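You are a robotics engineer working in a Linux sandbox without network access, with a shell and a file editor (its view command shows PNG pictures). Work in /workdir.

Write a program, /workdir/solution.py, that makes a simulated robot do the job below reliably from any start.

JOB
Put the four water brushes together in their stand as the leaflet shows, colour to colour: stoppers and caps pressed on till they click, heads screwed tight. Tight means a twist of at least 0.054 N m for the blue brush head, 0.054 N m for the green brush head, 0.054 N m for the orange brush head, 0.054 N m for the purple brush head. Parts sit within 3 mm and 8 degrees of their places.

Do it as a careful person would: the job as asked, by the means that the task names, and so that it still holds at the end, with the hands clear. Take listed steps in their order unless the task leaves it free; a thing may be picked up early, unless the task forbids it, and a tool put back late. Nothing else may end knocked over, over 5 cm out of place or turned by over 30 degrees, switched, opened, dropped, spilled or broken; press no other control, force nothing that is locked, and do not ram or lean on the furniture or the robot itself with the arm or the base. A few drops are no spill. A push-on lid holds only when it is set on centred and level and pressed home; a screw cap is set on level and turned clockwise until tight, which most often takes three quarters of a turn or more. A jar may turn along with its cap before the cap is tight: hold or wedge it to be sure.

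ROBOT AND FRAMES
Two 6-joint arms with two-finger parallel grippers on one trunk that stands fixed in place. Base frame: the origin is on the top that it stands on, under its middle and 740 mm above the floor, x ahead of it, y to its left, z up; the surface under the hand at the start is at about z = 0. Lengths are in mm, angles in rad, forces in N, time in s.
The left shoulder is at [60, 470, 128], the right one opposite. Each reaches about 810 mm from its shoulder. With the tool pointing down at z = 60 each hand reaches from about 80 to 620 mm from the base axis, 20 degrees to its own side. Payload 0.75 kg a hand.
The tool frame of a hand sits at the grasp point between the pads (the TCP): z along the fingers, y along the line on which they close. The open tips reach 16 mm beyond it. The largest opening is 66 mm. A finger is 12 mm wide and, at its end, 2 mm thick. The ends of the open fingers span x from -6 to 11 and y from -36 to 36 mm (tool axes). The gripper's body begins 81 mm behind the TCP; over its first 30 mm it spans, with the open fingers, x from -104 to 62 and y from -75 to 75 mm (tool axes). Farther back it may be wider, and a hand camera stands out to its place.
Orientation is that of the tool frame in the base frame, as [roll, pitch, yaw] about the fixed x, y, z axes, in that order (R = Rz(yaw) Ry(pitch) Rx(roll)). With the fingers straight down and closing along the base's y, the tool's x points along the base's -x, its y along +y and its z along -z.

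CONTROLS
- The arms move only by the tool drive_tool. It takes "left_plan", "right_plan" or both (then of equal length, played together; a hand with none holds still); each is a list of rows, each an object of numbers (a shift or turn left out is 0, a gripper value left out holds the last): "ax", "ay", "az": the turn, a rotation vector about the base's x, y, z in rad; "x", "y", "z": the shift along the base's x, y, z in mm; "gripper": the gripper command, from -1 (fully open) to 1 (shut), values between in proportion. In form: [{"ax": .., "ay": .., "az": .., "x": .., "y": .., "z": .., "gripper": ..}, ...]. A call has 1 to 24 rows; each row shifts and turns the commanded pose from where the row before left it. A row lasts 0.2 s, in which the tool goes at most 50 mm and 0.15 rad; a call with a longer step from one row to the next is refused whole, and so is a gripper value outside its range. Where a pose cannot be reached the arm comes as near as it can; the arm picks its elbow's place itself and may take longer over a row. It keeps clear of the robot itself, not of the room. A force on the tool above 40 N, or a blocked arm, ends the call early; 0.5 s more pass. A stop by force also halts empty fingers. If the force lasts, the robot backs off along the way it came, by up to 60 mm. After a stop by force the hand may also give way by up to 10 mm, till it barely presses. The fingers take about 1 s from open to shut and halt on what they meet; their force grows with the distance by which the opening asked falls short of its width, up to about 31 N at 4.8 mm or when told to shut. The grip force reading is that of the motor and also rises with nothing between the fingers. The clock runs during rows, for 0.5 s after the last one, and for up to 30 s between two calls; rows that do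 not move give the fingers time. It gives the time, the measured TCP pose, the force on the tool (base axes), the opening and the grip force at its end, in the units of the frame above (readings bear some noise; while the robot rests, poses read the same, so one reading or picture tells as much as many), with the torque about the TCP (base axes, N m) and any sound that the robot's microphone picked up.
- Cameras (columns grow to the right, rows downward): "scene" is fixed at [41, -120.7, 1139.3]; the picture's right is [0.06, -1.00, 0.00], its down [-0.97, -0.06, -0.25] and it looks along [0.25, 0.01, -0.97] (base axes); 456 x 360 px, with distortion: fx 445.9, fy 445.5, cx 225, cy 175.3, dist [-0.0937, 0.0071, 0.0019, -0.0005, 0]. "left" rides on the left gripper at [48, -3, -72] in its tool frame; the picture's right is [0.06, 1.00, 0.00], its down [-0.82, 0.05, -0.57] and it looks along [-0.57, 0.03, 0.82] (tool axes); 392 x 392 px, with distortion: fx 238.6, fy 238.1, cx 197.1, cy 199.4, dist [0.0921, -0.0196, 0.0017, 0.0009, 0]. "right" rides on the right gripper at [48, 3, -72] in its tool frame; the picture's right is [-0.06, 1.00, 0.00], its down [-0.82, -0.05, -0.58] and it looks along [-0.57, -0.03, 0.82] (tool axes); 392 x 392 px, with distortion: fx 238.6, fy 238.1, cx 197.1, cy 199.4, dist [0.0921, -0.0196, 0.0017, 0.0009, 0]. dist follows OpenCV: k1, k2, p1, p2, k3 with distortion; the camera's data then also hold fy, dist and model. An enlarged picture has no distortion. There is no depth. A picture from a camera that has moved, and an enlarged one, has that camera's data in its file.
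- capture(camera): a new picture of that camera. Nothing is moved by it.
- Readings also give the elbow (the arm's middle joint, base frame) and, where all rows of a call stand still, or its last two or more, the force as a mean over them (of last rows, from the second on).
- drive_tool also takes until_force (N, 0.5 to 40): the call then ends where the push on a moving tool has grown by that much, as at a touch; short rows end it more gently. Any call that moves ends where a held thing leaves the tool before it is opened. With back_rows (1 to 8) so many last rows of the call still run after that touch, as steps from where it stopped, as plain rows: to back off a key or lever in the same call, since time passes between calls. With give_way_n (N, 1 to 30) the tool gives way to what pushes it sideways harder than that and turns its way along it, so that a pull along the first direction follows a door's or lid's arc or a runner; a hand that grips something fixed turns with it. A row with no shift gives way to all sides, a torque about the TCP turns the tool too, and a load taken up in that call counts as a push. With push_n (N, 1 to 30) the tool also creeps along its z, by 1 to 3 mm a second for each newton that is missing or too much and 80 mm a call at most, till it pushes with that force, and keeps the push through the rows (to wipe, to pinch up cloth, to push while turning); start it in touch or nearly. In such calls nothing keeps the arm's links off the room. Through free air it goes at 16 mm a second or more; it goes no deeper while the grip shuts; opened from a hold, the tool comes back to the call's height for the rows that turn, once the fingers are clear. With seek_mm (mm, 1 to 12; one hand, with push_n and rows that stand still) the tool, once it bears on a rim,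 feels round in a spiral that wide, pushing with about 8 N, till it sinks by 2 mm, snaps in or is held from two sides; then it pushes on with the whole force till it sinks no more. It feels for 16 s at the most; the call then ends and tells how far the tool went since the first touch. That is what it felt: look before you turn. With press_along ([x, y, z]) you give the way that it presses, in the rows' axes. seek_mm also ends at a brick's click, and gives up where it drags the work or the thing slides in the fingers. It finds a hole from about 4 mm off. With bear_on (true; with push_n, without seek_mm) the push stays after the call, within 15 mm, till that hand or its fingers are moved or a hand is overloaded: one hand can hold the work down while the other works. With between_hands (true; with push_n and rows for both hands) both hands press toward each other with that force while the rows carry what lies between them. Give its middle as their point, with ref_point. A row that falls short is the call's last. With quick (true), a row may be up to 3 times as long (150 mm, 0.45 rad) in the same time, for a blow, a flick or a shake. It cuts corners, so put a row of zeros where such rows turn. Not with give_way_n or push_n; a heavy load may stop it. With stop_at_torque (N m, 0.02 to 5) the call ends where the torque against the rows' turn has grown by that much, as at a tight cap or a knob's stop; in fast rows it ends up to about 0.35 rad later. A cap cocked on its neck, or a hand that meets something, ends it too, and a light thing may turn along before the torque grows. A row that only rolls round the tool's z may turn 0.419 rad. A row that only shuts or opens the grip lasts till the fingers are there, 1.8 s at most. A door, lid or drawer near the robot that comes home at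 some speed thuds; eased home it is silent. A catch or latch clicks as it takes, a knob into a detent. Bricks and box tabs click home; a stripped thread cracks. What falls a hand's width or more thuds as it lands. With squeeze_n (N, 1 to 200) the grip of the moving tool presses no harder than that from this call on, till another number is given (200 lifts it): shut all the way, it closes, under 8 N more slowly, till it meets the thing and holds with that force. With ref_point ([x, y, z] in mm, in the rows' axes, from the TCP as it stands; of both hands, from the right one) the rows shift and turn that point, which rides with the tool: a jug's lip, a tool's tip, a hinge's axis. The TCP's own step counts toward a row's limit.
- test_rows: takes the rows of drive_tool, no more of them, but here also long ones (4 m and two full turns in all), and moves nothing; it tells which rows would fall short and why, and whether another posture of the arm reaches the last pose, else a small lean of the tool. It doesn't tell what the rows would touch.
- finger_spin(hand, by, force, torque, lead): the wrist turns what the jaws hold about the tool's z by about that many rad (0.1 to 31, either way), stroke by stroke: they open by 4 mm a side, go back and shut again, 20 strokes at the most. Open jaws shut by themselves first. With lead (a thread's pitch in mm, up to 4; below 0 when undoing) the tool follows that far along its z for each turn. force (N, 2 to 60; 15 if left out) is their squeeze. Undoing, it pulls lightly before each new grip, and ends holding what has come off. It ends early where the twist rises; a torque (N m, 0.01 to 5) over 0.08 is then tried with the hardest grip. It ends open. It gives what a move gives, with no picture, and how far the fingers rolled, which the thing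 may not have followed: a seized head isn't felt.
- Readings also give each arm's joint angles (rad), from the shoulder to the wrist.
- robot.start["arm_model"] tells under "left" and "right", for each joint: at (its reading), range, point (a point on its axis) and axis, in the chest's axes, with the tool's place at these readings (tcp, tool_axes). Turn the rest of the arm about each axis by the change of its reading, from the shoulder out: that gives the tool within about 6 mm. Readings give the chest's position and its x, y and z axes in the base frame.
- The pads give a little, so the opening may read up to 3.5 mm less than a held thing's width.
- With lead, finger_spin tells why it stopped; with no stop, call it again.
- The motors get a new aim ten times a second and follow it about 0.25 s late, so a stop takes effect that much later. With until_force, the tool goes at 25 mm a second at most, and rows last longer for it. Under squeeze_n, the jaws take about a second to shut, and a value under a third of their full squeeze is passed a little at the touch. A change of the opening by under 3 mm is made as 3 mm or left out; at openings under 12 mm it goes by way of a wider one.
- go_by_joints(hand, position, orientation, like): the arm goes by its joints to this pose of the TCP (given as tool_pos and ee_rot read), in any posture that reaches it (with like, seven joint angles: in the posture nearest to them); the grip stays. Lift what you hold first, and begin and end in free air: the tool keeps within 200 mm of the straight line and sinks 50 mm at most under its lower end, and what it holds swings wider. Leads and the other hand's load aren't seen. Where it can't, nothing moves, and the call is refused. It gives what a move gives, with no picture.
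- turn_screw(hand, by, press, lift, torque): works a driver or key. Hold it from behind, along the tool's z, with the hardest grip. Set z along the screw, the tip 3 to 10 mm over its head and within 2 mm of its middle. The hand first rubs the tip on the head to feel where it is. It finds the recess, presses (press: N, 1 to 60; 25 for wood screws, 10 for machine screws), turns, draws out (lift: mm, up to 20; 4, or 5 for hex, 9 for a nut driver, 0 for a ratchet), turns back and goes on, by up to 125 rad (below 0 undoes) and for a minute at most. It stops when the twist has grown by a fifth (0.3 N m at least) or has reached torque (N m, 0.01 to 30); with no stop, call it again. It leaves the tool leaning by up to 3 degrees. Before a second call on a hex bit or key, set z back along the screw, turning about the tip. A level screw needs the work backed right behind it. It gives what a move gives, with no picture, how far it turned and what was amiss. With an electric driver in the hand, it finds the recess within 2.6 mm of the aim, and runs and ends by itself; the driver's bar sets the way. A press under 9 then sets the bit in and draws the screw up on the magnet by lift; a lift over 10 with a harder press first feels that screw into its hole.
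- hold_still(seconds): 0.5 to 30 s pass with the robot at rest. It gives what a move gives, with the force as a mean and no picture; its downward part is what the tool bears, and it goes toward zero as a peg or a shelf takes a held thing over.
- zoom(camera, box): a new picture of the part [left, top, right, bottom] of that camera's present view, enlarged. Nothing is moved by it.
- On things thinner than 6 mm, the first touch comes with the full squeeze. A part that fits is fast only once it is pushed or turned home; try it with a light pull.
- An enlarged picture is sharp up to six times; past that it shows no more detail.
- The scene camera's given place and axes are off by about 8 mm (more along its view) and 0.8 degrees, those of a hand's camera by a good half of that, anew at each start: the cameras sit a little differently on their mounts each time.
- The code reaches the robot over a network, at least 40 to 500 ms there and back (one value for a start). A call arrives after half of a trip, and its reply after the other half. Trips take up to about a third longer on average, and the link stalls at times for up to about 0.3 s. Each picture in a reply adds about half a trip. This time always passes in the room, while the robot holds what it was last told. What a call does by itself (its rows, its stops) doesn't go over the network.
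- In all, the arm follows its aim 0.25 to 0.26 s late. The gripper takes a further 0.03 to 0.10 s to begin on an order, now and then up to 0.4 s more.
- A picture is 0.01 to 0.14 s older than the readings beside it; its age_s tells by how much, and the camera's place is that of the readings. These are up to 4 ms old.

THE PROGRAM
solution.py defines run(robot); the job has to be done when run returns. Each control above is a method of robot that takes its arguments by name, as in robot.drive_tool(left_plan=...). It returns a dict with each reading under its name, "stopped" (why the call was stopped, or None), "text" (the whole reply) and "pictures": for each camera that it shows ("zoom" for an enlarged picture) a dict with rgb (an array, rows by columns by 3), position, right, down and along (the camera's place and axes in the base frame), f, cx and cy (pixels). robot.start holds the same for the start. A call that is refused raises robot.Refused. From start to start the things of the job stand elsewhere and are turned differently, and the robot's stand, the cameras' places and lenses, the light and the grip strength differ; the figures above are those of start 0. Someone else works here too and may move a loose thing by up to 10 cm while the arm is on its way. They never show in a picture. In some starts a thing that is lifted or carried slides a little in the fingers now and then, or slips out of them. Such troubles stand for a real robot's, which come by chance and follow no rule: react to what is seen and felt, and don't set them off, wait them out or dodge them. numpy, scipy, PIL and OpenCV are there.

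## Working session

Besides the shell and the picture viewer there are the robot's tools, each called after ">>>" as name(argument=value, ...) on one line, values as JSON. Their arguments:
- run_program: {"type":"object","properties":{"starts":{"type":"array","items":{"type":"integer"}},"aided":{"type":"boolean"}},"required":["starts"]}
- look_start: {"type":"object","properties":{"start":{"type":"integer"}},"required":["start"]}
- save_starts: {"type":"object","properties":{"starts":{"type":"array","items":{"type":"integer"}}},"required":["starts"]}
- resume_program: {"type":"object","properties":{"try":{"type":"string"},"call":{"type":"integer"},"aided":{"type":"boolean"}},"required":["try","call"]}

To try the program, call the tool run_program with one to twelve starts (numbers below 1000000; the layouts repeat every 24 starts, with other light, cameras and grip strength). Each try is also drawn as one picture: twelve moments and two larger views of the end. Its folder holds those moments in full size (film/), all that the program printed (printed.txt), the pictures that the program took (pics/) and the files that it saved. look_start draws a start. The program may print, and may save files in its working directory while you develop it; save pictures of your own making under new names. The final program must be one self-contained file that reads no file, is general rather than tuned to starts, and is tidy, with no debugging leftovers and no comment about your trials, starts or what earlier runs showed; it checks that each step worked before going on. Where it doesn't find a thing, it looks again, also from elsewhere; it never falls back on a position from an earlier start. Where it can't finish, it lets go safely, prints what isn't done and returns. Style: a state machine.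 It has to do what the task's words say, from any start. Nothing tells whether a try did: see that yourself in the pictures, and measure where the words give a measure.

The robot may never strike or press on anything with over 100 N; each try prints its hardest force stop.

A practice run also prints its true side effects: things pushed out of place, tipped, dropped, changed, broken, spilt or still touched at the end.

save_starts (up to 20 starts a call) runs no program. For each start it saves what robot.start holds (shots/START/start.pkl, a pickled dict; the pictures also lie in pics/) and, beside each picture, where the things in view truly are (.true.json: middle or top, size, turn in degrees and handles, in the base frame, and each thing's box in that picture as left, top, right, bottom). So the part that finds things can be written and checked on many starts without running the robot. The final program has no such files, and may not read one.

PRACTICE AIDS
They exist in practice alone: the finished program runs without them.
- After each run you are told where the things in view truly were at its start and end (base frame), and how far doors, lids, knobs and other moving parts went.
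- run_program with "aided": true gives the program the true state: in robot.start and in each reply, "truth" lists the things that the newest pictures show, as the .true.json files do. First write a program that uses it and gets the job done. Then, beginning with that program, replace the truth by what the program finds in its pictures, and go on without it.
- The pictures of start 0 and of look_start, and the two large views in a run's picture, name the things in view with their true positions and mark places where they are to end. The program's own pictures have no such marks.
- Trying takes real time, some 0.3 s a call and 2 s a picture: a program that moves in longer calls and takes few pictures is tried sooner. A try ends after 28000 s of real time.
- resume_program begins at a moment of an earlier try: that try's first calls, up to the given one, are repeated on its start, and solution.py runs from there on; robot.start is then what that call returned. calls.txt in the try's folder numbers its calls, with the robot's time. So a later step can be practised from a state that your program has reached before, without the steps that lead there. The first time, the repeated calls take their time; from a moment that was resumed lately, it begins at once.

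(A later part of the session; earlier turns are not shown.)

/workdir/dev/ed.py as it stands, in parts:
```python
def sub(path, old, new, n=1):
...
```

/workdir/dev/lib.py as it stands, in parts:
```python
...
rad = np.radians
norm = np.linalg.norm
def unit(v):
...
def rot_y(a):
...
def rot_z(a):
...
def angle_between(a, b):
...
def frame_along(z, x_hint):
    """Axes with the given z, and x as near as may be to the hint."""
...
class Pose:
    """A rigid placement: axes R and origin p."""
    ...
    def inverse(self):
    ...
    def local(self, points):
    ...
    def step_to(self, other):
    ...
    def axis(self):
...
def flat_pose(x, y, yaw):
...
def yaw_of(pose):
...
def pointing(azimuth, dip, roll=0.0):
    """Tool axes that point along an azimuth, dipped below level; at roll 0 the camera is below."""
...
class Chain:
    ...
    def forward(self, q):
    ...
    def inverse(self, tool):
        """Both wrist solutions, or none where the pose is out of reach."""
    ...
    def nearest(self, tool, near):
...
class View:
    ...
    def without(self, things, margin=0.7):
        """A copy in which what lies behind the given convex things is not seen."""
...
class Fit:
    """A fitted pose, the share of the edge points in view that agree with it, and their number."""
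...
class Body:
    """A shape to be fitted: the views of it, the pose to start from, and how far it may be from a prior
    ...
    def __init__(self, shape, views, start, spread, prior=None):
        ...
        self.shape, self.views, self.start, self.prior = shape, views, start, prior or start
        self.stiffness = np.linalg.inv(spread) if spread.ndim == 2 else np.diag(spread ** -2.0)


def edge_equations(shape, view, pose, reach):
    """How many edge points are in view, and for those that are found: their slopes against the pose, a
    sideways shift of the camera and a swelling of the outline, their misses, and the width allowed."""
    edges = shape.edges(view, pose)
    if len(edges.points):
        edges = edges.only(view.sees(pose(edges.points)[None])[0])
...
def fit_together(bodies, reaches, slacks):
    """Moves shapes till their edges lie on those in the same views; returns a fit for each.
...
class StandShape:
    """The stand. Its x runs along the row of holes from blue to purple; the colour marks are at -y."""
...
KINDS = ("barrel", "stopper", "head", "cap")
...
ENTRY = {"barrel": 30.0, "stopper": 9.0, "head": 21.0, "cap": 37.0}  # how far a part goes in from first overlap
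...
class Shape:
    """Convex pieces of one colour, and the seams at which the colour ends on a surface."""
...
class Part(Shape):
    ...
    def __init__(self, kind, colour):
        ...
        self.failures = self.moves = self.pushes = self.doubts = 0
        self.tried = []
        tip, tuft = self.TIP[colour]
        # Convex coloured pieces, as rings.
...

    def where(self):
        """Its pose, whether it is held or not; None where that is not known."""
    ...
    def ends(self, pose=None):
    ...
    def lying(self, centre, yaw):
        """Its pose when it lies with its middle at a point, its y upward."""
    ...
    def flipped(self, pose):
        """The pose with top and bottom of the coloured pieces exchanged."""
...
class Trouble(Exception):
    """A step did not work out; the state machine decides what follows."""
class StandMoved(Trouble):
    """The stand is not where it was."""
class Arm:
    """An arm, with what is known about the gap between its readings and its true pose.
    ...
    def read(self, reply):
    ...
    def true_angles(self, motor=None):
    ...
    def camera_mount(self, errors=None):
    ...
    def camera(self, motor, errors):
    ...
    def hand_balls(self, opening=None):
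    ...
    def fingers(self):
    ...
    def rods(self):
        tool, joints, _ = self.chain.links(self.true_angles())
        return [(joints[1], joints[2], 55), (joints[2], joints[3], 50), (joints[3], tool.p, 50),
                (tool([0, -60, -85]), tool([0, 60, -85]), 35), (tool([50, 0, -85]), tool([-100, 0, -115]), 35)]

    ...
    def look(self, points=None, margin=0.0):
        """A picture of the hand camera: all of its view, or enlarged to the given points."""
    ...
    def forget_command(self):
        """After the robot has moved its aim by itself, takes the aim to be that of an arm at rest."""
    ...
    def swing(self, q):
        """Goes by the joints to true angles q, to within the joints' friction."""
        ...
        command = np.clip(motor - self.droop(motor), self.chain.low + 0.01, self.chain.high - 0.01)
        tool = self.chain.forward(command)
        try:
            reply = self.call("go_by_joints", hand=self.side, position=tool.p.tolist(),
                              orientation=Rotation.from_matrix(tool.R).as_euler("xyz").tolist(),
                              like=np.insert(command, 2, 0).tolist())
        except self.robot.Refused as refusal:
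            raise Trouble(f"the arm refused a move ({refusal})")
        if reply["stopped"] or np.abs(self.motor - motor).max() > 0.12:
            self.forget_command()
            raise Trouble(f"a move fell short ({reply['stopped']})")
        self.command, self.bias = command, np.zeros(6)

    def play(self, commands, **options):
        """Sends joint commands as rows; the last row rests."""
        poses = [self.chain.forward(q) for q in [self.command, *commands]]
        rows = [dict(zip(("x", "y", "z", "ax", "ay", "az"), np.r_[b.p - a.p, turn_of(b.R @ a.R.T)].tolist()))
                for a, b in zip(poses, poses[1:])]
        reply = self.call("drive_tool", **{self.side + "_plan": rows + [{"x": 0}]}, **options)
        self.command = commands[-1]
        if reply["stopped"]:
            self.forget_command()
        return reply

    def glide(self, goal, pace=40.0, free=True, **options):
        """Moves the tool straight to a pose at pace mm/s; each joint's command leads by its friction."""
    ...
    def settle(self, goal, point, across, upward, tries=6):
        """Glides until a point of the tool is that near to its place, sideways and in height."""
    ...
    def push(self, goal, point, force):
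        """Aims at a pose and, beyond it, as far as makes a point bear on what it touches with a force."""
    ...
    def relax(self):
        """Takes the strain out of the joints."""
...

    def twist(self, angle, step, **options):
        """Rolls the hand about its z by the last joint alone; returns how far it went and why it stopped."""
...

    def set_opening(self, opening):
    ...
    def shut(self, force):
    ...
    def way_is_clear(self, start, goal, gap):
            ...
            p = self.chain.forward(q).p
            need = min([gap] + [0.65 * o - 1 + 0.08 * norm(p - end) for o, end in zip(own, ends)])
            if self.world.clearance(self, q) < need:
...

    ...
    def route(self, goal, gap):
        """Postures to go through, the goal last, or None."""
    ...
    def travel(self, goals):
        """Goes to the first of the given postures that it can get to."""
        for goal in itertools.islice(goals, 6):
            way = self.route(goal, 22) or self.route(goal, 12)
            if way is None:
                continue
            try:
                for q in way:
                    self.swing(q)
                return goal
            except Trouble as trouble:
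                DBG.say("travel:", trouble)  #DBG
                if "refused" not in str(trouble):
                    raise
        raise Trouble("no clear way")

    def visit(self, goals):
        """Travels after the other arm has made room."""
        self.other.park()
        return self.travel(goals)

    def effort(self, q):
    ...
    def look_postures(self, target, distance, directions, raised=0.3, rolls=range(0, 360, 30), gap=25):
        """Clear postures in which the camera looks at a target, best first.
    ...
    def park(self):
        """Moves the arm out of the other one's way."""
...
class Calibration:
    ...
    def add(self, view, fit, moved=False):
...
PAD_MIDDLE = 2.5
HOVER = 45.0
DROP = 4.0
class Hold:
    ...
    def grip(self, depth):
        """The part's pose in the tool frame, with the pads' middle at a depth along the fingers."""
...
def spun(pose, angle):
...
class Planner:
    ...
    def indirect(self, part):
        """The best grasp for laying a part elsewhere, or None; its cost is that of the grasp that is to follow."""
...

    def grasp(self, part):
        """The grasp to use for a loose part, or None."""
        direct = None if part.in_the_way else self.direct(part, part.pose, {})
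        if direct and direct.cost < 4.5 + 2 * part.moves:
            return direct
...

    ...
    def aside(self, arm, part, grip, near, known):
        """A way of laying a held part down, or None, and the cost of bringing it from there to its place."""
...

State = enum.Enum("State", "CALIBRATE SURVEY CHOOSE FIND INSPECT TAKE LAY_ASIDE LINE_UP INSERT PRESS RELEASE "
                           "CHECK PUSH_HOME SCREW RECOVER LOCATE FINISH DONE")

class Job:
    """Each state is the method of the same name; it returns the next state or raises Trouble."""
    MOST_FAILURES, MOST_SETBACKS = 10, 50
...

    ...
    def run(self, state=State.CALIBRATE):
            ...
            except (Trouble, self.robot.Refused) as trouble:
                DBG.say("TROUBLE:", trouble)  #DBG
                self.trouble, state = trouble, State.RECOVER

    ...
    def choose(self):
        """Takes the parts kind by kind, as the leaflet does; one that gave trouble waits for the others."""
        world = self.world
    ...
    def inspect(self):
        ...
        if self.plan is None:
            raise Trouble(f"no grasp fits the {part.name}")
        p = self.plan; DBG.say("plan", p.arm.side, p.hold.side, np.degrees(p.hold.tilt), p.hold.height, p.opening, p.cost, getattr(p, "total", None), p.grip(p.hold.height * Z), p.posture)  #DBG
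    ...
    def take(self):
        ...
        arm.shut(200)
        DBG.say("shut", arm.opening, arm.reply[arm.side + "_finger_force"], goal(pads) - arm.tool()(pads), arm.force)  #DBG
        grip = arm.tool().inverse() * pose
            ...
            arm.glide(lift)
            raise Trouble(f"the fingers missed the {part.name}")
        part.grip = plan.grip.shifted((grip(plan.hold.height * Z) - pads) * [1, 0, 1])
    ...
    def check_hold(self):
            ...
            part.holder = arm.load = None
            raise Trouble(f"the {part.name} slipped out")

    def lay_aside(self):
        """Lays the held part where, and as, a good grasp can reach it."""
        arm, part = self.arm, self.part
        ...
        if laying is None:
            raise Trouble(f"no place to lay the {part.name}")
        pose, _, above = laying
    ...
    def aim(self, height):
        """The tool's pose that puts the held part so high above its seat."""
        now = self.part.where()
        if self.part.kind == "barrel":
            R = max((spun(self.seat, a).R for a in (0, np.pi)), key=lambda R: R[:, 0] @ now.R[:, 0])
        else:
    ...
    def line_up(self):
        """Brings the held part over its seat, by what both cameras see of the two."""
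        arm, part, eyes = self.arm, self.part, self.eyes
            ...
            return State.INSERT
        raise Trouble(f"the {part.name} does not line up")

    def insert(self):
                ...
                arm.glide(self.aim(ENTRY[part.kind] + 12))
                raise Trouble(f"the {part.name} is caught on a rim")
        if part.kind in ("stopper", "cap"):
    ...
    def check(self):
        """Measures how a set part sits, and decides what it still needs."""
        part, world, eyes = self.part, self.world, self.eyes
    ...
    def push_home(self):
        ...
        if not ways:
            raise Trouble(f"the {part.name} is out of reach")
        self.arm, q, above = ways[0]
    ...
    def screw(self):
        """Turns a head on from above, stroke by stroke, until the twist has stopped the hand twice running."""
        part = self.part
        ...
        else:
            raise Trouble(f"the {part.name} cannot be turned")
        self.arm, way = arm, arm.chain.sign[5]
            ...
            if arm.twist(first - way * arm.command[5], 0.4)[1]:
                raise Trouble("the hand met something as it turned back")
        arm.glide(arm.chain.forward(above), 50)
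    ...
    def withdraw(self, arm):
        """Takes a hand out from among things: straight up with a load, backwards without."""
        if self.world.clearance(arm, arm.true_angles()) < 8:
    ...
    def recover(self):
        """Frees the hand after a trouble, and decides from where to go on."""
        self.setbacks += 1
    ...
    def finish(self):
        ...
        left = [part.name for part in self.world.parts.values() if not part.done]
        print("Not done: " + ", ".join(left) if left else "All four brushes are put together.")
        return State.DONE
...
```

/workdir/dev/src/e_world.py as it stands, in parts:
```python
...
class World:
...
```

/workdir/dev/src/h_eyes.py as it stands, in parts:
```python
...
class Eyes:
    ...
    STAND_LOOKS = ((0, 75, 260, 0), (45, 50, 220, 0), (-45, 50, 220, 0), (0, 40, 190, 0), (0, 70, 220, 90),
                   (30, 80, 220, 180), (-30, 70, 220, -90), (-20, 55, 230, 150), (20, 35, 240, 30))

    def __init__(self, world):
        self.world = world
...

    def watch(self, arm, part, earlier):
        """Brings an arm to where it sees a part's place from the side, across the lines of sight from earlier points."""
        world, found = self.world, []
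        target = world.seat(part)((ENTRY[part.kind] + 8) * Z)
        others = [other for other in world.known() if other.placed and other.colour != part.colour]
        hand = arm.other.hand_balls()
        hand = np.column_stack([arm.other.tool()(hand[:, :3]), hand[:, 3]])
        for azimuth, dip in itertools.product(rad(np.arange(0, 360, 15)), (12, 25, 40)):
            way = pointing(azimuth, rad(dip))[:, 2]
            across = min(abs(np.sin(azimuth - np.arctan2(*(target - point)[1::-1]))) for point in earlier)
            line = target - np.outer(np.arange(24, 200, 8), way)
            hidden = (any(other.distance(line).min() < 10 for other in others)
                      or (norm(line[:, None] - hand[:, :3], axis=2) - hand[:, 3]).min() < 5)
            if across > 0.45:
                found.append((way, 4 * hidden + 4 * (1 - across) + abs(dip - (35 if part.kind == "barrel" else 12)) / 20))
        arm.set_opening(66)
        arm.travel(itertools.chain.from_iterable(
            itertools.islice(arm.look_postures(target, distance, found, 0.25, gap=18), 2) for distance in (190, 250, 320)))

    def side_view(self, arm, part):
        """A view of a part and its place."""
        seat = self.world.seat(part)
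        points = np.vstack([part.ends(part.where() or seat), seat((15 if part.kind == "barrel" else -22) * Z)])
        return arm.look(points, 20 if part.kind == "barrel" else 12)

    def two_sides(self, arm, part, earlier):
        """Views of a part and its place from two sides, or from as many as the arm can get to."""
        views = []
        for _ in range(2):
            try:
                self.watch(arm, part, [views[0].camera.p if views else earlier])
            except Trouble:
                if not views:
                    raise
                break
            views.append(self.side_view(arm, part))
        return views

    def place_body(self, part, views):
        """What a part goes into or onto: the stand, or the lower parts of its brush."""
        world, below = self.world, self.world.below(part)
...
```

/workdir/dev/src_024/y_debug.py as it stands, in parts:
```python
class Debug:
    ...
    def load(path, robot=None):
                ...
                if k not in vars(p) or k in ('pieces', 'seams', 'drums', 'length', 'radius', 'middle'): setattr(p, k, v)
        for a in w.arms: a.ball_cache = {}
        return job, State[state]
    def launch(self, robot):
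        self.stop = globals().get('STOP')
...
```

```bash
cd /workdir/dev; cat > /tmp/e1.py <<'E'
from ed import sub
sub('g_plans','''    def grasp(self, part):
        """The grasp to use for a loose part, or None."""
        direct = None if part.in_the_way else self.direct(part, part.pose, {})
''','''    def grasp(self, part):
        """The grasp to use for a loose part whose turn it is, or None."""
        direct = self.direct(part, part.pose, {})
''')
sub('d_parts','''        self.tried = []
''','''        self.tried, self.watched = [], []
''')
sub('f_arm','''        return [(joints[1], joints[2], 55), (joints[2]''','''        return [(joints[1], joints[2], 75), (joints[2]''')
sub('f_arm','''        tool = self.chain.forward(command)
        try:
            reply = self.call("go_by_joints", hand=self.side, position=tool.p.tolist(),
                              orientation=Rotation.from_matrix(tool.R).as_euler("xyz").tolist(),
                              like=np.insert(command, 2, 0).tolist())
        except self.robot.Refused as refusal:
            raise Trouble(f"the arm refused a move ({refusal})")
        if reply["stopped"] or np.abs(self.motor - motor).max() > 0.12:
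            self.forget_command()
            raise Trouble(f"a move fell short ({reply['stopped']})")
        self.command, self.bias = command, np.zeros(6)
''','''        tool = self.chain.forward(command)
        try:
            reply = self.call("go_by_joints", hand=self.side, position=tool.p.tolist(),
                              orientation=Rotation.from_matrix(tool.R).as_euler("xyz").tolist(),
                              like=np.insert(command, 2, 0).tolist())
        except self.robot.Refused:
            DBG.say("crawl", self.side, self.command, command)  #DBG
            reply = self.crawl(command)
        if reply["stopped"] or np.abs(self.motor - motor).max() > 0.12:
            DBG.say("short by", self.motor - motor)  #DBG
            self.forget_command()
            raise Trouble(f"a move fell short ({reply['stopped']})")
        self.command, self.bias = command, np.zeros(6)

    def crawl(self, command):
        """Goes the straight way in joint space by rows."""
        count = 1 + int(np.abs(command - self.command) @ [20, 20, 16, 9, 9, 8])
        path = np.linspace(self.command, command, count + 1)[1:]
        for stretch in np.array_split(path, 1 + count // 23):
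            reply = self.play(stretch)
            if reply["stopped"] or np.abs(self.motor - stretch[-1]).max() > 0.3:
                break
        return reply
''')
sub('f_arm','''    def twist(self''','''    def draw_back(self, shifts):
        """Glides by that one of the shifts which leaves the most room, up to what a swing needs."""
        tool, q, best, most = self.tool(), self.true_angles(), shifts[0], -np.inf
        for shift in shifts:
            there = self.chain.nearest(tool.shifted(shift), q)
            if there is not None and self.chain.room(there) > 0.03 and there[2] > 0.34 and np.abs(there - q).max() < 0.7:
                room = min(self.world.clearance(self, there), 30)
                best, most = (shift, room) if room > most + 2 else (best, most)
        self.glide(tool.shifted(best), 50, free=False)

    def twist(self''')
sub('f_arm','0.65 * o - 1 + 0.08 * norm(p - end)','0.65 * o - 1 + 0.006 * gap * norm(p - end)')
sub('f_arm','''        for goal in itertools.islice(goals, 6):
            way = self.route(goal, 22) or self.route(goal, 12)
            if way is None:
                continue
            try:
                for q in way:
                    self.swing(q)
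                return goal
            except Trouble as trouble:
                DBG.say("travel:", trouble)  #DBG
                if "refused" not in str(trouble):
                    raise
        raise Trouble("no clear way")
''','''        for goal in itertools.islice(goals, 6):
            if way := self.route(goal, 34) or self.route(goal, 22) or self.route(goal, 12):
                for q in way:
                    self.swing(q)
                return
        raise Trouble("no clear way")
''')
sub('f_arm','''        return self.travel(goals)
''','''        self.travel(goals)
''')

s=open('src/h_eyes.py').read()
a=s.index('    def watch(self, arm, part, earlier):')
s=s[:a]+'''    def watch(self, arm, part, earlier):
        """Brings an arm to where it sees a part's place from the side, across the line of sight of earlier views."""
        world, found = self.world, []
        target = world.seat(part)((ENTRY[part.kind] + 8) * Z)
        others = [other for other in world.known() if other.placed and other.colour != part.colour]
        hand = arm.other.hand_balls()
        hand = np.column_stack([arm.other.tool()(hand[:, :3]), hand[:, 3]])
        for azimuth, dip in itertools.product(rad(np.arange(0, 360, 15)), (12, 25, 40)):
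            way = pointing(azimuth, rad(dip))[:, 2]
            across = min([abs(np.sin(azimuth - np.arctan2(*(target - view.camera.p)[1::-1]))) for view in earlier], default=1)
            line = target - np.outer(np.arange(24, 200, 8), way)
            hidden = (any(other.distance(line).min() < 10 for other in others)
                      or (norm(line[:, None] - hand[:, :3], axis=2) - hand[:, 3]).min() < 5)
            if across > 0.45:
                cost = 4 * hidden + 4 * (1 - across) + abs(dip - (35 if part.kind == "barrel" else 12)) / 20
                found.append((way, cost + 0.4 * sum(way @ before > 0.97 for before in part.watched)))
        arm.set_opening(66)
        arm.travel(itertools.chain.from_iterable(
            itertools.islice(arm.look_postures(target, distance, found, 0.25, gap=22), 2) for distance in (190, 250, 320)))
        part.watched.append(unit(target - (arm.tool() * arm.camera_mount()).p))

    def side_view(self, arm, part):
        """A view of a part and its place."""
        seat = self.world.seat(part)
        points = np.vstack([part.ends(part.where() or seat), seat((15 if part.kind == "barrel" else -22) * Z)])
        return arm.look(points, 20 if part.kind == "barrel" else 12)

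    def side_views(self, part, count, watcher, holder=None):
        """Views of a part and its place: the holder's, then the watcher's from other sides; two at the least."""
        views = [self.side_view(holder, part)] if holder else []
        while len(views) < count:
            try:
                self.watch(watcher, part, views[-1:])
            except Trouble:
                if len(views) < 2:
                    raise
                break
            views.append(self.side_view(watcher, part))
        return views

    def place_body(self, part, views):
        """What a part goes into or onto: the stand, or the lower parts of its brush."""
        world, below = self.world, self.world.below(part)
        views = [world.view_of(view, world.seat(part)(ENTRY[part.kind] * Z), below) for view in views]
        if not below:
            brushes = [corners for other in world.parts.values() if other.holder or other.placed
                       for corners in other.corners(other.where())]
            views = [view.without(brushes, 1.5) for view in views]
            return Body(world.stand_shape, views, world.stand, (2, 2, 1, 0.002, 0.002, 0.01))
        barrel = below[0]
        upright = Pose(rot_z(yaw_of(barrel.pose)), barrel.ends()[1] - barrel.length * Z)
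        return Body(world.stack(below), views, barrel.pose, (2, 2, 1, 0.012, 0.012, 0.04), upright)

    @staticmethod
    def fit_pair(options, slacks):
        """Fits a part and its place from several starts, until both agree well with the views."""
        best = None
        for bodies in options:
            fits = fit_together(bodies, (5, 3.5, 2, 1, 0.7), slacks)
            if best is None or sum(fit.share for fit in fits) > sum(fit.share for fit in best) + 0.04:
                best = fits
            if min(fit.share for fit in best) > 0.75:
                break
        return best

    def take_place(self, part, fit):
        """Brings the stand, or a part's brush, up to date with a fit; returns the part's seat."""
        world = self.world
        if fit.share < 0.5:
            raise StandMoved(f"the place of the {part.name} is not where it was")
        if part.kind != "barrel":
            world.move_brush(part.colour, fit.pose)
            return world.seat(part)
        world.move_stand(flat_pose(*fit.pose.p[:2], yaw_of(fit.pose)))
        return world.seat(part).shifted(fit.pose.p[2] * Z)

    def measure_held(self, part, views):
        """Brings a held part's pose in the fingers up to date, and returns its seat; the first view is the holder's."""
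        hand, slacks = part.holder.tool(), [0.0] + [1.5] * (len(views) - 1)
        pads = hand * Pose(p=[PAD_MIDDLE, 0, 10])
        centre = part.where().local(pads.p)[2] * Z
        expected = hand * part.grip.shifted(-part.grip(centre)[1] * Y)
        lever = np.eye(6)
        lever[:3, 3:] = np.cross(centre, np.eye(3)).T
        slack = [3, 1.2, 3, 0.05, 0.15, 0.02] if part.hold.way == "narrow" else [1.2, 3, 3, 0.15, 0.05, 0.02]
        spread = lever @ np.diag(slack) ** 2 @ lever.T
        masked = [self.world.view_of(view, part.centre(expected), [part]) for view in views]
        starts = [pads * Pose(rot_y(pivot)) * pads.inverse() * expected * Pose(p=slide * Z)
                  for pivot in rad((0, 15, -15, 30, -30, 50, -50)) for slide in (0, 8, -8)]
        if part.kind == "cap":
            starts.insert(1, part.flipped(expected))
        best = Fit(expected)
        for start in starts:
            fit = fit_together([Body(part, masked, start, spread)], (5, 3, 2, 1), slacks)[0]
            best = fit if fit.share > best.share + 0.05 and fit.count > 0.7 * best.count else best
            if best.share > 0.78:
                break
        part.grip = hand.inverse() * (best.pose if best.share > 0.5 else expected)
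        body, place = Body(part, masked, part.where(), spread), self.place_body(part, views)
        held, found = self.fit_pair(([body, place.shifted(shift)] for shift in self.SHIFTS), slacks)
        DBG.say("held", held.share, held.count, expected.step_to(held.pose) * [1, 1, 1, 57, 57, 57], "place", found.share, found.count, place.start.step_to(found.pose) * [1, 1, 1, 57, 57, 57], "slack", DBG.slack[1:].ravel())  #DBG
        if held.share < 0.5:
            raise Trouble(f"the {part.name} is not seen in the fingers")
        part.grip = hand.inverse() * held.pose
        return self.take_place(part, found)

    def measure_set(self, part, views):
        """A set part's seat, and its pose or None if it is not near that."""
        world = self.world
        part.pose = seat = world.seat(part)
        masked = [world.view_of(view, part.centre(), [part]) for view in views]
        shape, place = Shape(part.colour, part.pieces, part.seams, StandShape.TOP + 2), self.place_body(part, views)
        body = Body(shape, masked, seat, (2, 2, 5, 0.04, 0.04, 0.04))
        own, found = self.fit_pair(([body.shifted(shift + rise * Z), place.shifted(shift)]
                                    for shift in self.SHIFTS for rise in (0, 5, 11)), [1.0] * len(views))
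        DBG.say("seating", part.name, own.share, own.count, "place", found.share, found.count)  #DBG
        if own.share < 0.5 or found.share > 0.5:
            seat = self.take_place(part, found)
        DBG.say("sits", seat.step_to(own.pose) * [1, 1, 1, 57, 57, 57])  #DBG
        return seat, own.pose if own.share > 0.5 else None
'''
s=s.replace('''(-20, 55, 230, 150), (20, 35, 240, 30))
''','''(-20, 55, 230, 150), (20, 35, 240, 30))
    SHIFTS = (0 * X, 4 * X, -4 * X, 4 * Y, -4 * Y)
''')
open('src/h_eyes.py','w').write(s)
sub('b_vision','''np.diag(spread ** -2.0)

''','''np.diag(spread ** -2.0)

    def shifted(self, shift):
        body = copy.copy(self)
        body.start, body.prior = self.start.shifted(shift), self.prior.shifted(shift)
        return body

''')
E
PYTHONPATH=. python3 /tmp/e1.py
cat > src/z_job.py <<'E'


# ---------------------------------------------------------------- the state machine

State = enum.Enum("State", "CALIBRATE SURVEY CHOOSE FIND INSPECT TAKE LAY_ASIDE LINE_UP INSERT PRESS RELEASE "
                           "CHECK PUSH_HOME SCREW RECOVER LOCATE FINISH DONE")


class Job:
    """Each state is the method of the same name; it returns the next state or raises Trouble."""
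    MOST_FAILURES, MOST_SETBACKS = 12, 60
    STAGES = {"barrel": (21.0, DROP), "stopper": (2.0,), "head": (12.0, 3.5), "cap": (14.0, 2.0)}
    TIGHT = 0.08  # N m; half as much again as the heads need

    def __init__(self, robot):
        self.robot = robot
        self.world = world = World()
        left, right = world.arms = [Arm(robot, side, world) for side in ("left", "right")]
        left.other, right.other = right, left
        self.eyes, self.planner = Eyes(world), Planner(world)
        self.part = self.arm = self.plan = self.seat = self.trouble = None
        self.views = []
        self.setbacks = 0

    def run(self, state=State.CALIBRATE):
        while state is not State.DONE:
            DBG.state(self, state)  #DBG
            try:
                state = getattr(self, state.name.lower())()
            except (Trouble, self.robot.Refused) as trouble:
                DBG.say("TROUBLE:", trouble)  #DBG
                self.trouble, state = trouble, State.RECOVER

    # -- getting to know the table

    def calibrate(self):
        for arm in self.world.arms:
            arm.park()
        for arm in self.world.arms:
            self.eyes.calibrate(arm)
        return State.SURVEY

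    def survey(self):
        world = self.world
        views = self.eyes.survey()
        leaflet = world.leaflet_shape.find(views)
        world.leaflet = leaflet and leaflet.pose
        board = world.board_shape.find([world.table_view(view) for view in views])
        world.board = board and board.pose
        world.floor = 0.0
        self.eyes.note(views)
        return State.CHOOSE

    def choose(self):
        """Takes the parts kind by kind, as the leaflet does; one that gave trouble waits for the others."""
        world = self.world
        ready = [part for part in world.parts.values() if not part.done and part.failures < self.MOST_FAILURES
                 and all(lower.done for lower in world.below(part))]
        if not ready or self.setbacks > self.MOST_SETBACKS:
            return State.FINISH
        ready.sort(key=lambda part: (KINDS.index(part.kind), not part.placed, part.failures // 2))
        self.part = part = next((part for part in world.loose() if part.in_the_way), ready[0])
        if part.placed:
            return State.CHECK
        return State.FIND if part.pose is None else State.INSPECT

    def find(self):
        self.eyes.search(self.part, self.part.last_seen)
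        return State.INSPECT

    def inspect(self):
        """Measures the part and plans its grasp; where none fits, a neighbour is to be moved first."""
        part = self.part
        only_move, part.in_the_way, part.last_seen = part.in_the_way, False, part.centre()
        self.views = self.eyes.inspect(part)
        self.plan = self.planner.indirect(part) if only_move else self.planner.grasp(part)
        if self.plan is None:
            neighbours = [] if only_move else self.world.neighbours(part, 25)
            if neighbours:
                neighbours[part.failures % len(neighbours)].in_the_way = True
            raise Trouble(f"no grasp fits the {part.name}")
        p = self.plan; DBG.say("plan", p.arm.side, p.direct, p.hold.way, p.hold.side, np.degrees(p.hold.tilt), p.hold.height, p.opening, p.cost, p.grip(p.hold.height * Z), p.posture)  #DBG
        return State.TAKE

    # -- carrying

    def take(self):
        part, plan = self.part, self.plan
        self.arm = arm = plan.arm
        part.pose = plan.pose
        part.tried.append((arm, plan.posture))
        arm.set_opening(plan.opening)
        arm.visit([plan.above])
        pose, self.views = self.eyes.aim_at(arm, part, self.views), []
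        goal, pads = pose * plan.grip.inverse(), plan.grip(plan.hold.height * Z)
        closing = goal.R[:, 1]
        arm.settle(goal.shifted((2 * part.radius + 5) * unit(Z - closing[2] * closing)), pads, 1.2, 3.0, 3)
        arm.glide(goal, 30)
        arm.settle(goal, pads, 1.5, 1.2, 2)
        arm.shut(200)
        DBG.say("shut", arm.opening, arm.reply[arm.side + "_finger_force"], goal(pads) - arm.tool()(pads), arm.force)  #DBG
        lift = arm.tool().shifted(HOVER * Z)
        if abs(arm.opening + 1.5 - plan.hold.width) > 3:
            arm.set_opening(plan.opening)
            arm.glide(lift)
            raise Trouble(f"the fingers missed the {part.name}")
        part.grip = plan.grip.shifted((arm.tool().local(pose(plan.hold.height * Z)) - pads) * [1, 0, 1])
        part.pose, part.hold, part.holder, arm.load = None, plan.hold, arm, part
        arm.relax()
        arm.glide(lift, 60)
        self.check_hold()
        return State.LINE_UP if plan.direct else State.LAY_ASIDE

    def check_hold(self):
        arm, part = self.arm, self.part
        if arm.opening < 0.6 * part.hold.width - 2:
            part.last_seen = arm.tool().p
            part.holder = arm.load = None
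            raise Trouble(f"the {part.name} slipped out")

    def lay_aside(self):
        """Lays the held part where, and as, a good grasp can reach it."""
        arm, part = self.arm, self.part
        laying, _ = self.planner.aside(arm, part, part.grip, part.last_seen, {})
        if laying is None:
            raise Trouble(f"no place to lay the {part.name}")
        pose, above = laying
        part.tried.append((arm, above))
        arm.visit([above])
        part.tried.pop()
        self.check_hold()
        goal = pose * part.grip.inverse()
        arm.glide(goal, 30, free=False)
        arm.relax()
        arm.set_opening(part.hold.width + 8)
        part.pose = part.lying(part.centre(pose) * [1, 1, 0] + part.radius * Z, np.arctan2(*pose.axis[1::-1]))
        part.holder = arm.load = None
        part.moves += 1
        arm.glide(goal.shifted(HOVER * Z), 60)
        return State.CHOOSE

    # -- setting a part

    def aim(self, height):
        """The tool's pose that puts the held part so high above its seat.

        It stays a little on the hand's side: a touch on the far rim would bend the wrist on to that rim.
        """
        now = self.part.where()
        if self.part.kind == "barrel":
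            R = max((spun(self.seat, a).R for a in (0, np.pi)), key=lambda R: R[:, 0] @ now.R[:, 0])
        else:
            R = frame_along(self.seat.axis, now.R[:, 0])
        return Pose(R, self.seat(height * Z) - self.arm.tool().axis * [0.4, 0.4, 0]) * self.part.grip.inverse()

    def height(self):
        return self.seat.local(self.part.where().p)[2]

    def slant(self):
        return angle_between(self.part.where().axis, self.seat.axis)

    def line_up(self):
        """Brings the held part over its seat, by what both cameras see of the two."""
        arm, part, eyes = self.arm, self.part, self.eyes
        self.seat, entry = self.world.seat(part), ENTRY[part.kind]
        if not self.plan.direct or norm(self.seat.local(part.where().p)[:2]) > 15 or self.slant() > rad(10):
            settings = self.plan.direct and self.planner.settings(arm, part, part.grip)
            if not settings:
                return State.LAY_ASIDE
            part.tried.append((arm, settings[0][1]))
            arm.visit(above for _, _, above in settings)
            self.check_hold()
        for height in (12, 10, 8, 8):
            arm.glide(self.aim(entry + height))
            self.seat = eyes.measure_held(part, eyes.side_views(part, 3, arm.other, arm))
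            if self.slant() > rad(10):
                raise Trouble(f"the {part.name} sits askew in the fingers")
            goal = self.aim(entry + 4)
            miss = goal(part.grip.p) - arm.tool()(part.grip.p)
            DBG.say("miss", miss, np.degrees(self.slant()))  #DBG
            if norm(miss[:2]) < 4.5 and self.slant() < rad(4.5):
                arm.settle(goal, part.grip.p, 0.5, 2.0)
                DBG.say("settled", goal(part.grip.p) - arm.tool()(part.grip.p), DBG.miss[-1][0])  #DBG
                return State.INSERT
        raise Trouble(f"the {part.name} does not line up")

    def insert(self):
        arm, part = self.arm, self.part
        arm.sounds = ""
        for height in self.STAGES[part.kind]:
            arm.glide(self.aim(height), 20, free=False)
            DBG.say("stage", height, self.seat.local(part.where().p), arm.force, arm.sounds, arm.opening)  #DBG
            if self.height() > height + 4.5:
                arm.push(self.aim(self.height()), part.where().p, -12 * self.seat.axis)
                DBG.say("pushed", height, self.seat.local(part.where().p), arm.force, arm.sounds, arm.opening)  #DBG
                arm.relax()
            self.check_hold()
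            if self.height() > height + 4.5:
                arm.glide(self.aim(ENTRY[part.kind] + 12))
                raise Trouble(f"the {part.name} is caught on a rim")
        if part.kind in ("stopper", "cap"):
            return State.PRESS
        arm.relax()
        return State.RELEASE

    def listen(self):
        """A snap tells that the part has gone home, a pop that it has come out again."""
        heard = self.arm.sounds.replace("click", "snap")
        if "snap" in heard or "pop" in heard:
            self.part.fastened = heard.rfind("snap") > heard.rfind("pop")

    def bear_down(self, goal, point, most):
        """Presses harder and harder, up to a force, until the part snaps home; then eases off."""
        arm = self.arm
        for force in range(12, 2 * most + 8, 8):
            reply = arm.push(goal, point, -force * self.seat.axis)
            sunk = self.seat.local(arm.tool().p) - self.seat.local(goal.p)
            DBG.say("press", force, sunk, arm.force, arm.sounds, arm.opening)  #DBG
            self.listen()
            if (arm.sounds and self.part.fastened) or reply["stopped"] or norm(arm.force) > most or norm(sunk) > 7:
                break
        arm.push(arm.tool(), point, -4 * self.seat.axis)

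    def press(self):
        self.bear_down(self.aim(0), self.seat.p, 26)
        return State.RELEASE

    def release(self):
        arm, part = self.arm, self.part
        arm.set_opening(part.hold.width + 9)
        part.pose, part.placed, part.holder, arm.load = self.seat, True, None, None
        back = -arm.tool().axis
        arm.draw_back([32 * back + 6 * Z, 55 * back + 12 * Z])
        self.listen()
        self.views = self.eyes.side_views(part, 2, arm.other, arm)
        return State.CHECK

    def check(self):
        """Measures how a set part sits, and decides what it still needs."""
        part, world = self.part, self.world
        views, self.views = self.views, []
        if not views:
            arm = world.nearest_arm(part.pose.p)
            arm = arm.other if part.failures % 4 == 3 else arm
            arm.other.park()
            views = self.eyes.side_views(part, 2, arm)
        self.seat, pose = self.eyes.measure_set(part, views)
        if pose is None:
            part.doubts += 1
            if part.doubts % 3 == 0:
                part.last_seen, part.pose, part.placed, part.fastened = self.seat.p, None, False, False
            raise Trouble(f"the {part.name} is not seen in its place")
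        height = self.seat.local(pose.p)[2]
        part.pose = pose if part.kind == "barrel" else self.seat * Pose(p=max(height, 0) * Z)
        world.stand_shape.filled.add(part.colour)
        DBG.say("truth", DBG.versus(part, pose))  #DBG
        if part.kind == "barrel":
            part.done = height < 2.5
        else:
            part.done = height < 1.2 + 0.6 * part.pushes if part.fastened else height < 0.6 and part.pushes > 1
        if part.done:
            part.pose = pose if part.kind == "barrel" else self.seat
            return State.CHOOSE
        if part.pushes > 4:
            part.failures = self.MOST_FAILURES
            return State.CHOOSE
        return State.SCREW if part.kind == "head" else State.PUSH_HOME

    # -- making it fast

    def push_home(self):
        """Presses a part from above with the tips of the shut fingers."""
        part, tips = self.part, np.array([PAD_MIDDLE, 0, 16.0])
        ways = self.planner.from_above(part, part.length, tips, 30, (0, 8, 16, 24))
        if not ways:
            raise Trouble(f"the {part.name} is out of reach")
        self.arm, q, above = ways[0]
        arm, goal = self.arm, self.arm.chain.forward(q)
        part.tried.append((arm, q))
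        arm.sounds = ""
        arm.set_opening(0)
        arm.visit([above])
        arm.settle(goal.shifted(5 * Z), tips, 0.7, 2.0)
        arm.glide(goal, 20, free=False)
        self.bear_down(goal, goal(tips), 12 if part.kind == "barrel" else 22 if part.fastened else 30)
        part.pushes += 1
        arm.glide(arm.chain.forward(above))
        return State.CHECK

    def screw(self):
        """Turns a head on from above, stroke by stroke, until the twist has stopped the hand twice running."""
        part = self.part
        for arm, q, above in self.planner.from_above(part, 23 - self.height(), 0 * Z, 62, (0, 2, 4, 6)):
            first, last = self.planner.sweep(arm, q, part)
            if last - first > 1.5:
                break
        else:
            raise Trouble(f"the {part.name} cannot be turned")
        self.arm, way = arm, arm.chain.sign[5]
        part.tried.append((arm, q.copy()))
        q[5] = above[5] = way * first
        goal = arm.chain.forward(q)
        DBG.say("sweep", arm.side, first, last, q)  #DBG
        arm.set_opening(28)
        arm.visit([above])
        arm.settle(goal.shifted(38 * Z), 0 * Z, 1.0, 3.0, 3)
        arm.glide(goal, 30)
        turned, stops = 0.0, 0
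        while stops < 2 and turned < 32:
            arm.settle(goal, 0 * Z, 0.7, 1.5, 4)
            arm.shut(200)
            if abs(arm.opening + 1.5 - 2 * part.radius) > 2.5:
                raise Trouble(f"the fingers missed the {part.name}")
            angle, stopped = arm.twist(min(last - first, 1.2) if stops else last - first, 0.2, stop_at_torque=self.TIGHT)
            DBG.say("twist", angle, stopped, arm.reply[arm.side + "_moment"], arm.opening, self.seat.local(arm.tool().p))  #DBG
            turned += angle
            stops = stops + 1 if stopped and ("torque" in stopped or "left the tool" in stopped) else 0
            arm.set_opening(28)
            if arm.twist(first - way * arm.command[5], 0.4)[1]:
                raise Trouble("the hand met something as it turned back")
        part.fastened = stops == 2
        part.pushes += 1
        arm.glide(arm.chain.forward(above), 50)
        return State.CHECK

    # -- troubles and the end

    def withdraw(self, arm):
        """Takes a hand out from among things: straight up with a load, backwards without."""
        if self.world.clearance(arm, arm.true_angles()) < (25 if arm.load else 8):
            arm.relax()
            if arm.load:
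                arm.draw_back([25 * Z, 45 * Z, 70 * Z])
            else:
                arm.set_opening(max(arm.opening, 2 * self.part.radius + 7))
                arm.draw_back([10 * Z - reach * arm.tool().axis for reach in (35, 55)] + [45 * Z])

    def recover(self):
        """Frees the hand after a trouble, and decides from where to go on."""
        self.setbacks += 1
        self.views, part = [], self.part
        if self.setbacks > (self.MOST_SETBACKS + 5 if part else 4):
            return State.FINISH
        if part is None:
            return State.CALIBRATE
        part.failures += 1
        if part.holder:
            self.check_hold()
        for arm in self.world.arms:
            self.withdraw(arm)
        if part.holder and (part.failures % 3 == 0 or part.failures >= self.MOST_FAILURES or self.setbacks > self.MOST_SETBACKS):
            return State.LAY_ASIDE
        if isinstance(self.trouble, StandMoved):
            return State.LOCATE
        return State.LINE_UP if part.holder else State.CHOOSE

    def locate(self):
        part = self.part
        arm = part.holder.other if part.holder else self.world.nearest_arm(self.world.stand.p)
        self.eyes.locate_stand(arm)
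        self.eyes.sight_stand(arm, Eyes.STAND_LOOKS[:3])
        return State.LINE_UP if part.holder else State.CHOOSE

    def finish(self):
        """Lays down what is still held, takes the hands away and tells what is not done."""
        for step in [self.lay_aside for arm in self.world.arms if arm.load] + [arm.park for arm in self.world.arms]:
            try:
                step()
            except (Trouble, self.robot.Refused) as trouble:
                print(f"While clearing away: {trouble}.")
        left = [part.name for part in self.world.parts.values() if not part.done]
        print("Not done: " + ", ".join(left) if left else "All four brushes are put together.")
        return State.DONE


def run(robot):
    DBG.launch(robot); return  #DBG
    Job(robot).run()
E
python3 - <<'E'
s=open('/workdir/dev/src/y_debug.py').read()
s=s.replace("        for a in w.arms: a.ball_cache = {}","        for a in w.arms: a.ball_cache = {}\n        if job.plan:\n            vars(job.plan).setdefault('direct', True); h = job.plan.hold; vars(h).setdefault('way', 'across'); vars(h).setdefault('width', 2 * h.part.radius); h.part.hold = h")
open('/workdir/dev/src/y_debug.py','w').write(s)
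E
python3 build.py lib; sed -i "s/a\[7\])/a[7])/" bench.py; OMP_NUM_THREADS=1 python3 bench.py 024 | cut -c1-150 | head -40; python3 t1.py 2>&1 | tail -12 | cut -c1-170
```

```text
barrel blue 14 held 0.83 min 0.65 place 0.92 min 0.60
barrel None 52 held 0.90 min 0.79 place 0.81 min 0.00
barrel orange 35 held 0.88 min 0.60 place 0.90 min 0.19
stopper blue 18 held 0.92 min 0.82 place 0.88 min 0.73
stopper None 23 held 0.92 min 0.75 place 0.91 min 0.79
stopper orange 8 held 0.90 min 0.81 place 0.92 min 0.87
head blue 10 held 0.90 min 0.85 place 0.84 min 0.75
head None 20 held 0.91 min 0.78 place 0.91 min 0.78
head orange 8 held 0.93 min 0.87 place 0.93 min 0.88
cap blue 14 held 0.93 min 0.86 place 0.94 min 0.86
cap None 17 held 0.94 min 0.86 place 0.85 min 0.72
cap orange 5 held 0.93 min 0.81 place 0.85 min 0.81
6 0319_RECOVER green barrel 0.87 171 0.00 0 [-0.5 -0.2 -0.3 -0.3  0.3 -0.5] [0. 0. 0.]
6 0325_RECOVER green barrel 0.85 72 0.00 0 [-0.  -1.7 -0.3 -1.1 -0.2 -0.1] [0. 0. 0.]
6 0347_RECOVER green barrel 0.82 160 0.00 0 [-0.2  0.6  0.2  0.6 -0.  -0.5] [0. 0. 0.]
6 0408_RECOVER orange barrel 0.70 142 0.19 3 [-0.1 -2.7 -9.3 -1.   0.6  3.9] [-3.5 -1.8 -0.1]
6 0474_RECOVER green barrel 0.94 201 0.00 0 [-0.3 -0.7 -0.1 -1.  -0.  -0.6] [0. 0. 0.]
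6 0518_RECOVER green barrel 0.94 204 0.00 0 [-0.3 -0.  -1.9 -0.1 -0.  -0. ] [0. 0. 0.]
6 0566_RECOVER green barrel 0.93 201 0.00 0 [-0.3 -0.3 -0.1 -0.5  0.  -0.8] [0. 0. 0.]
6 0319_RECOVER green barrel 86 held 0.89 175 [-0.2 -0.5 0. -0.1 -0. -0.7] place 0.00 0 [0. 0. 0. 0. 0. 0.] slack [-0.4 0.2]
    the place of the green barrel is not where it was
4 0312_CHECK 74 seating blue stopper 0.92 72 place 0.97 120
sits [0. 0. 0.2 0.4 0.2 0.4]
5 1031_CHECK 209 seating purple cap 0.99 144 place 0.69 84
sits [ 0.2 -0.2 0.9 0.2 0.2 0. ]
5 0895_CHECK 176 seating blue cap 0.79 106 place 0.77 72
sits [-0.3 -0.3 0.3 0. 0.6 2. ]
6 1018_CHECK 215 seating blue cap 0.95 131 place 0.74 92
sits [ 0.2 -0.3 0.4 -0.2 -0.1 0.5]
12 0496_CHECK 117 seating blue head 0.88 133 place 0.60 40
sits [ 0.1 -0.1 1.4 0.3 -0.1 -5.5]
```

```bash
cd /workdir; wc -l dev/src/*.py
```

```text
   195 dev/src/a_geometry.py
   251 dev/src/b_vision.py
   105 dev/src/c_stand.py
    77 dev/src/d2_furniture.py
   222 dev/src/d_parts.py
   183 dev/src/e_world.py
   390 dev/src/f_arm.py
   241 dev/src/g_plans.py
   318 dev/src/h_eyes.py
    63 dev/src/y_debug.py
   378 dev/src/z_job.py
  2423 total
```

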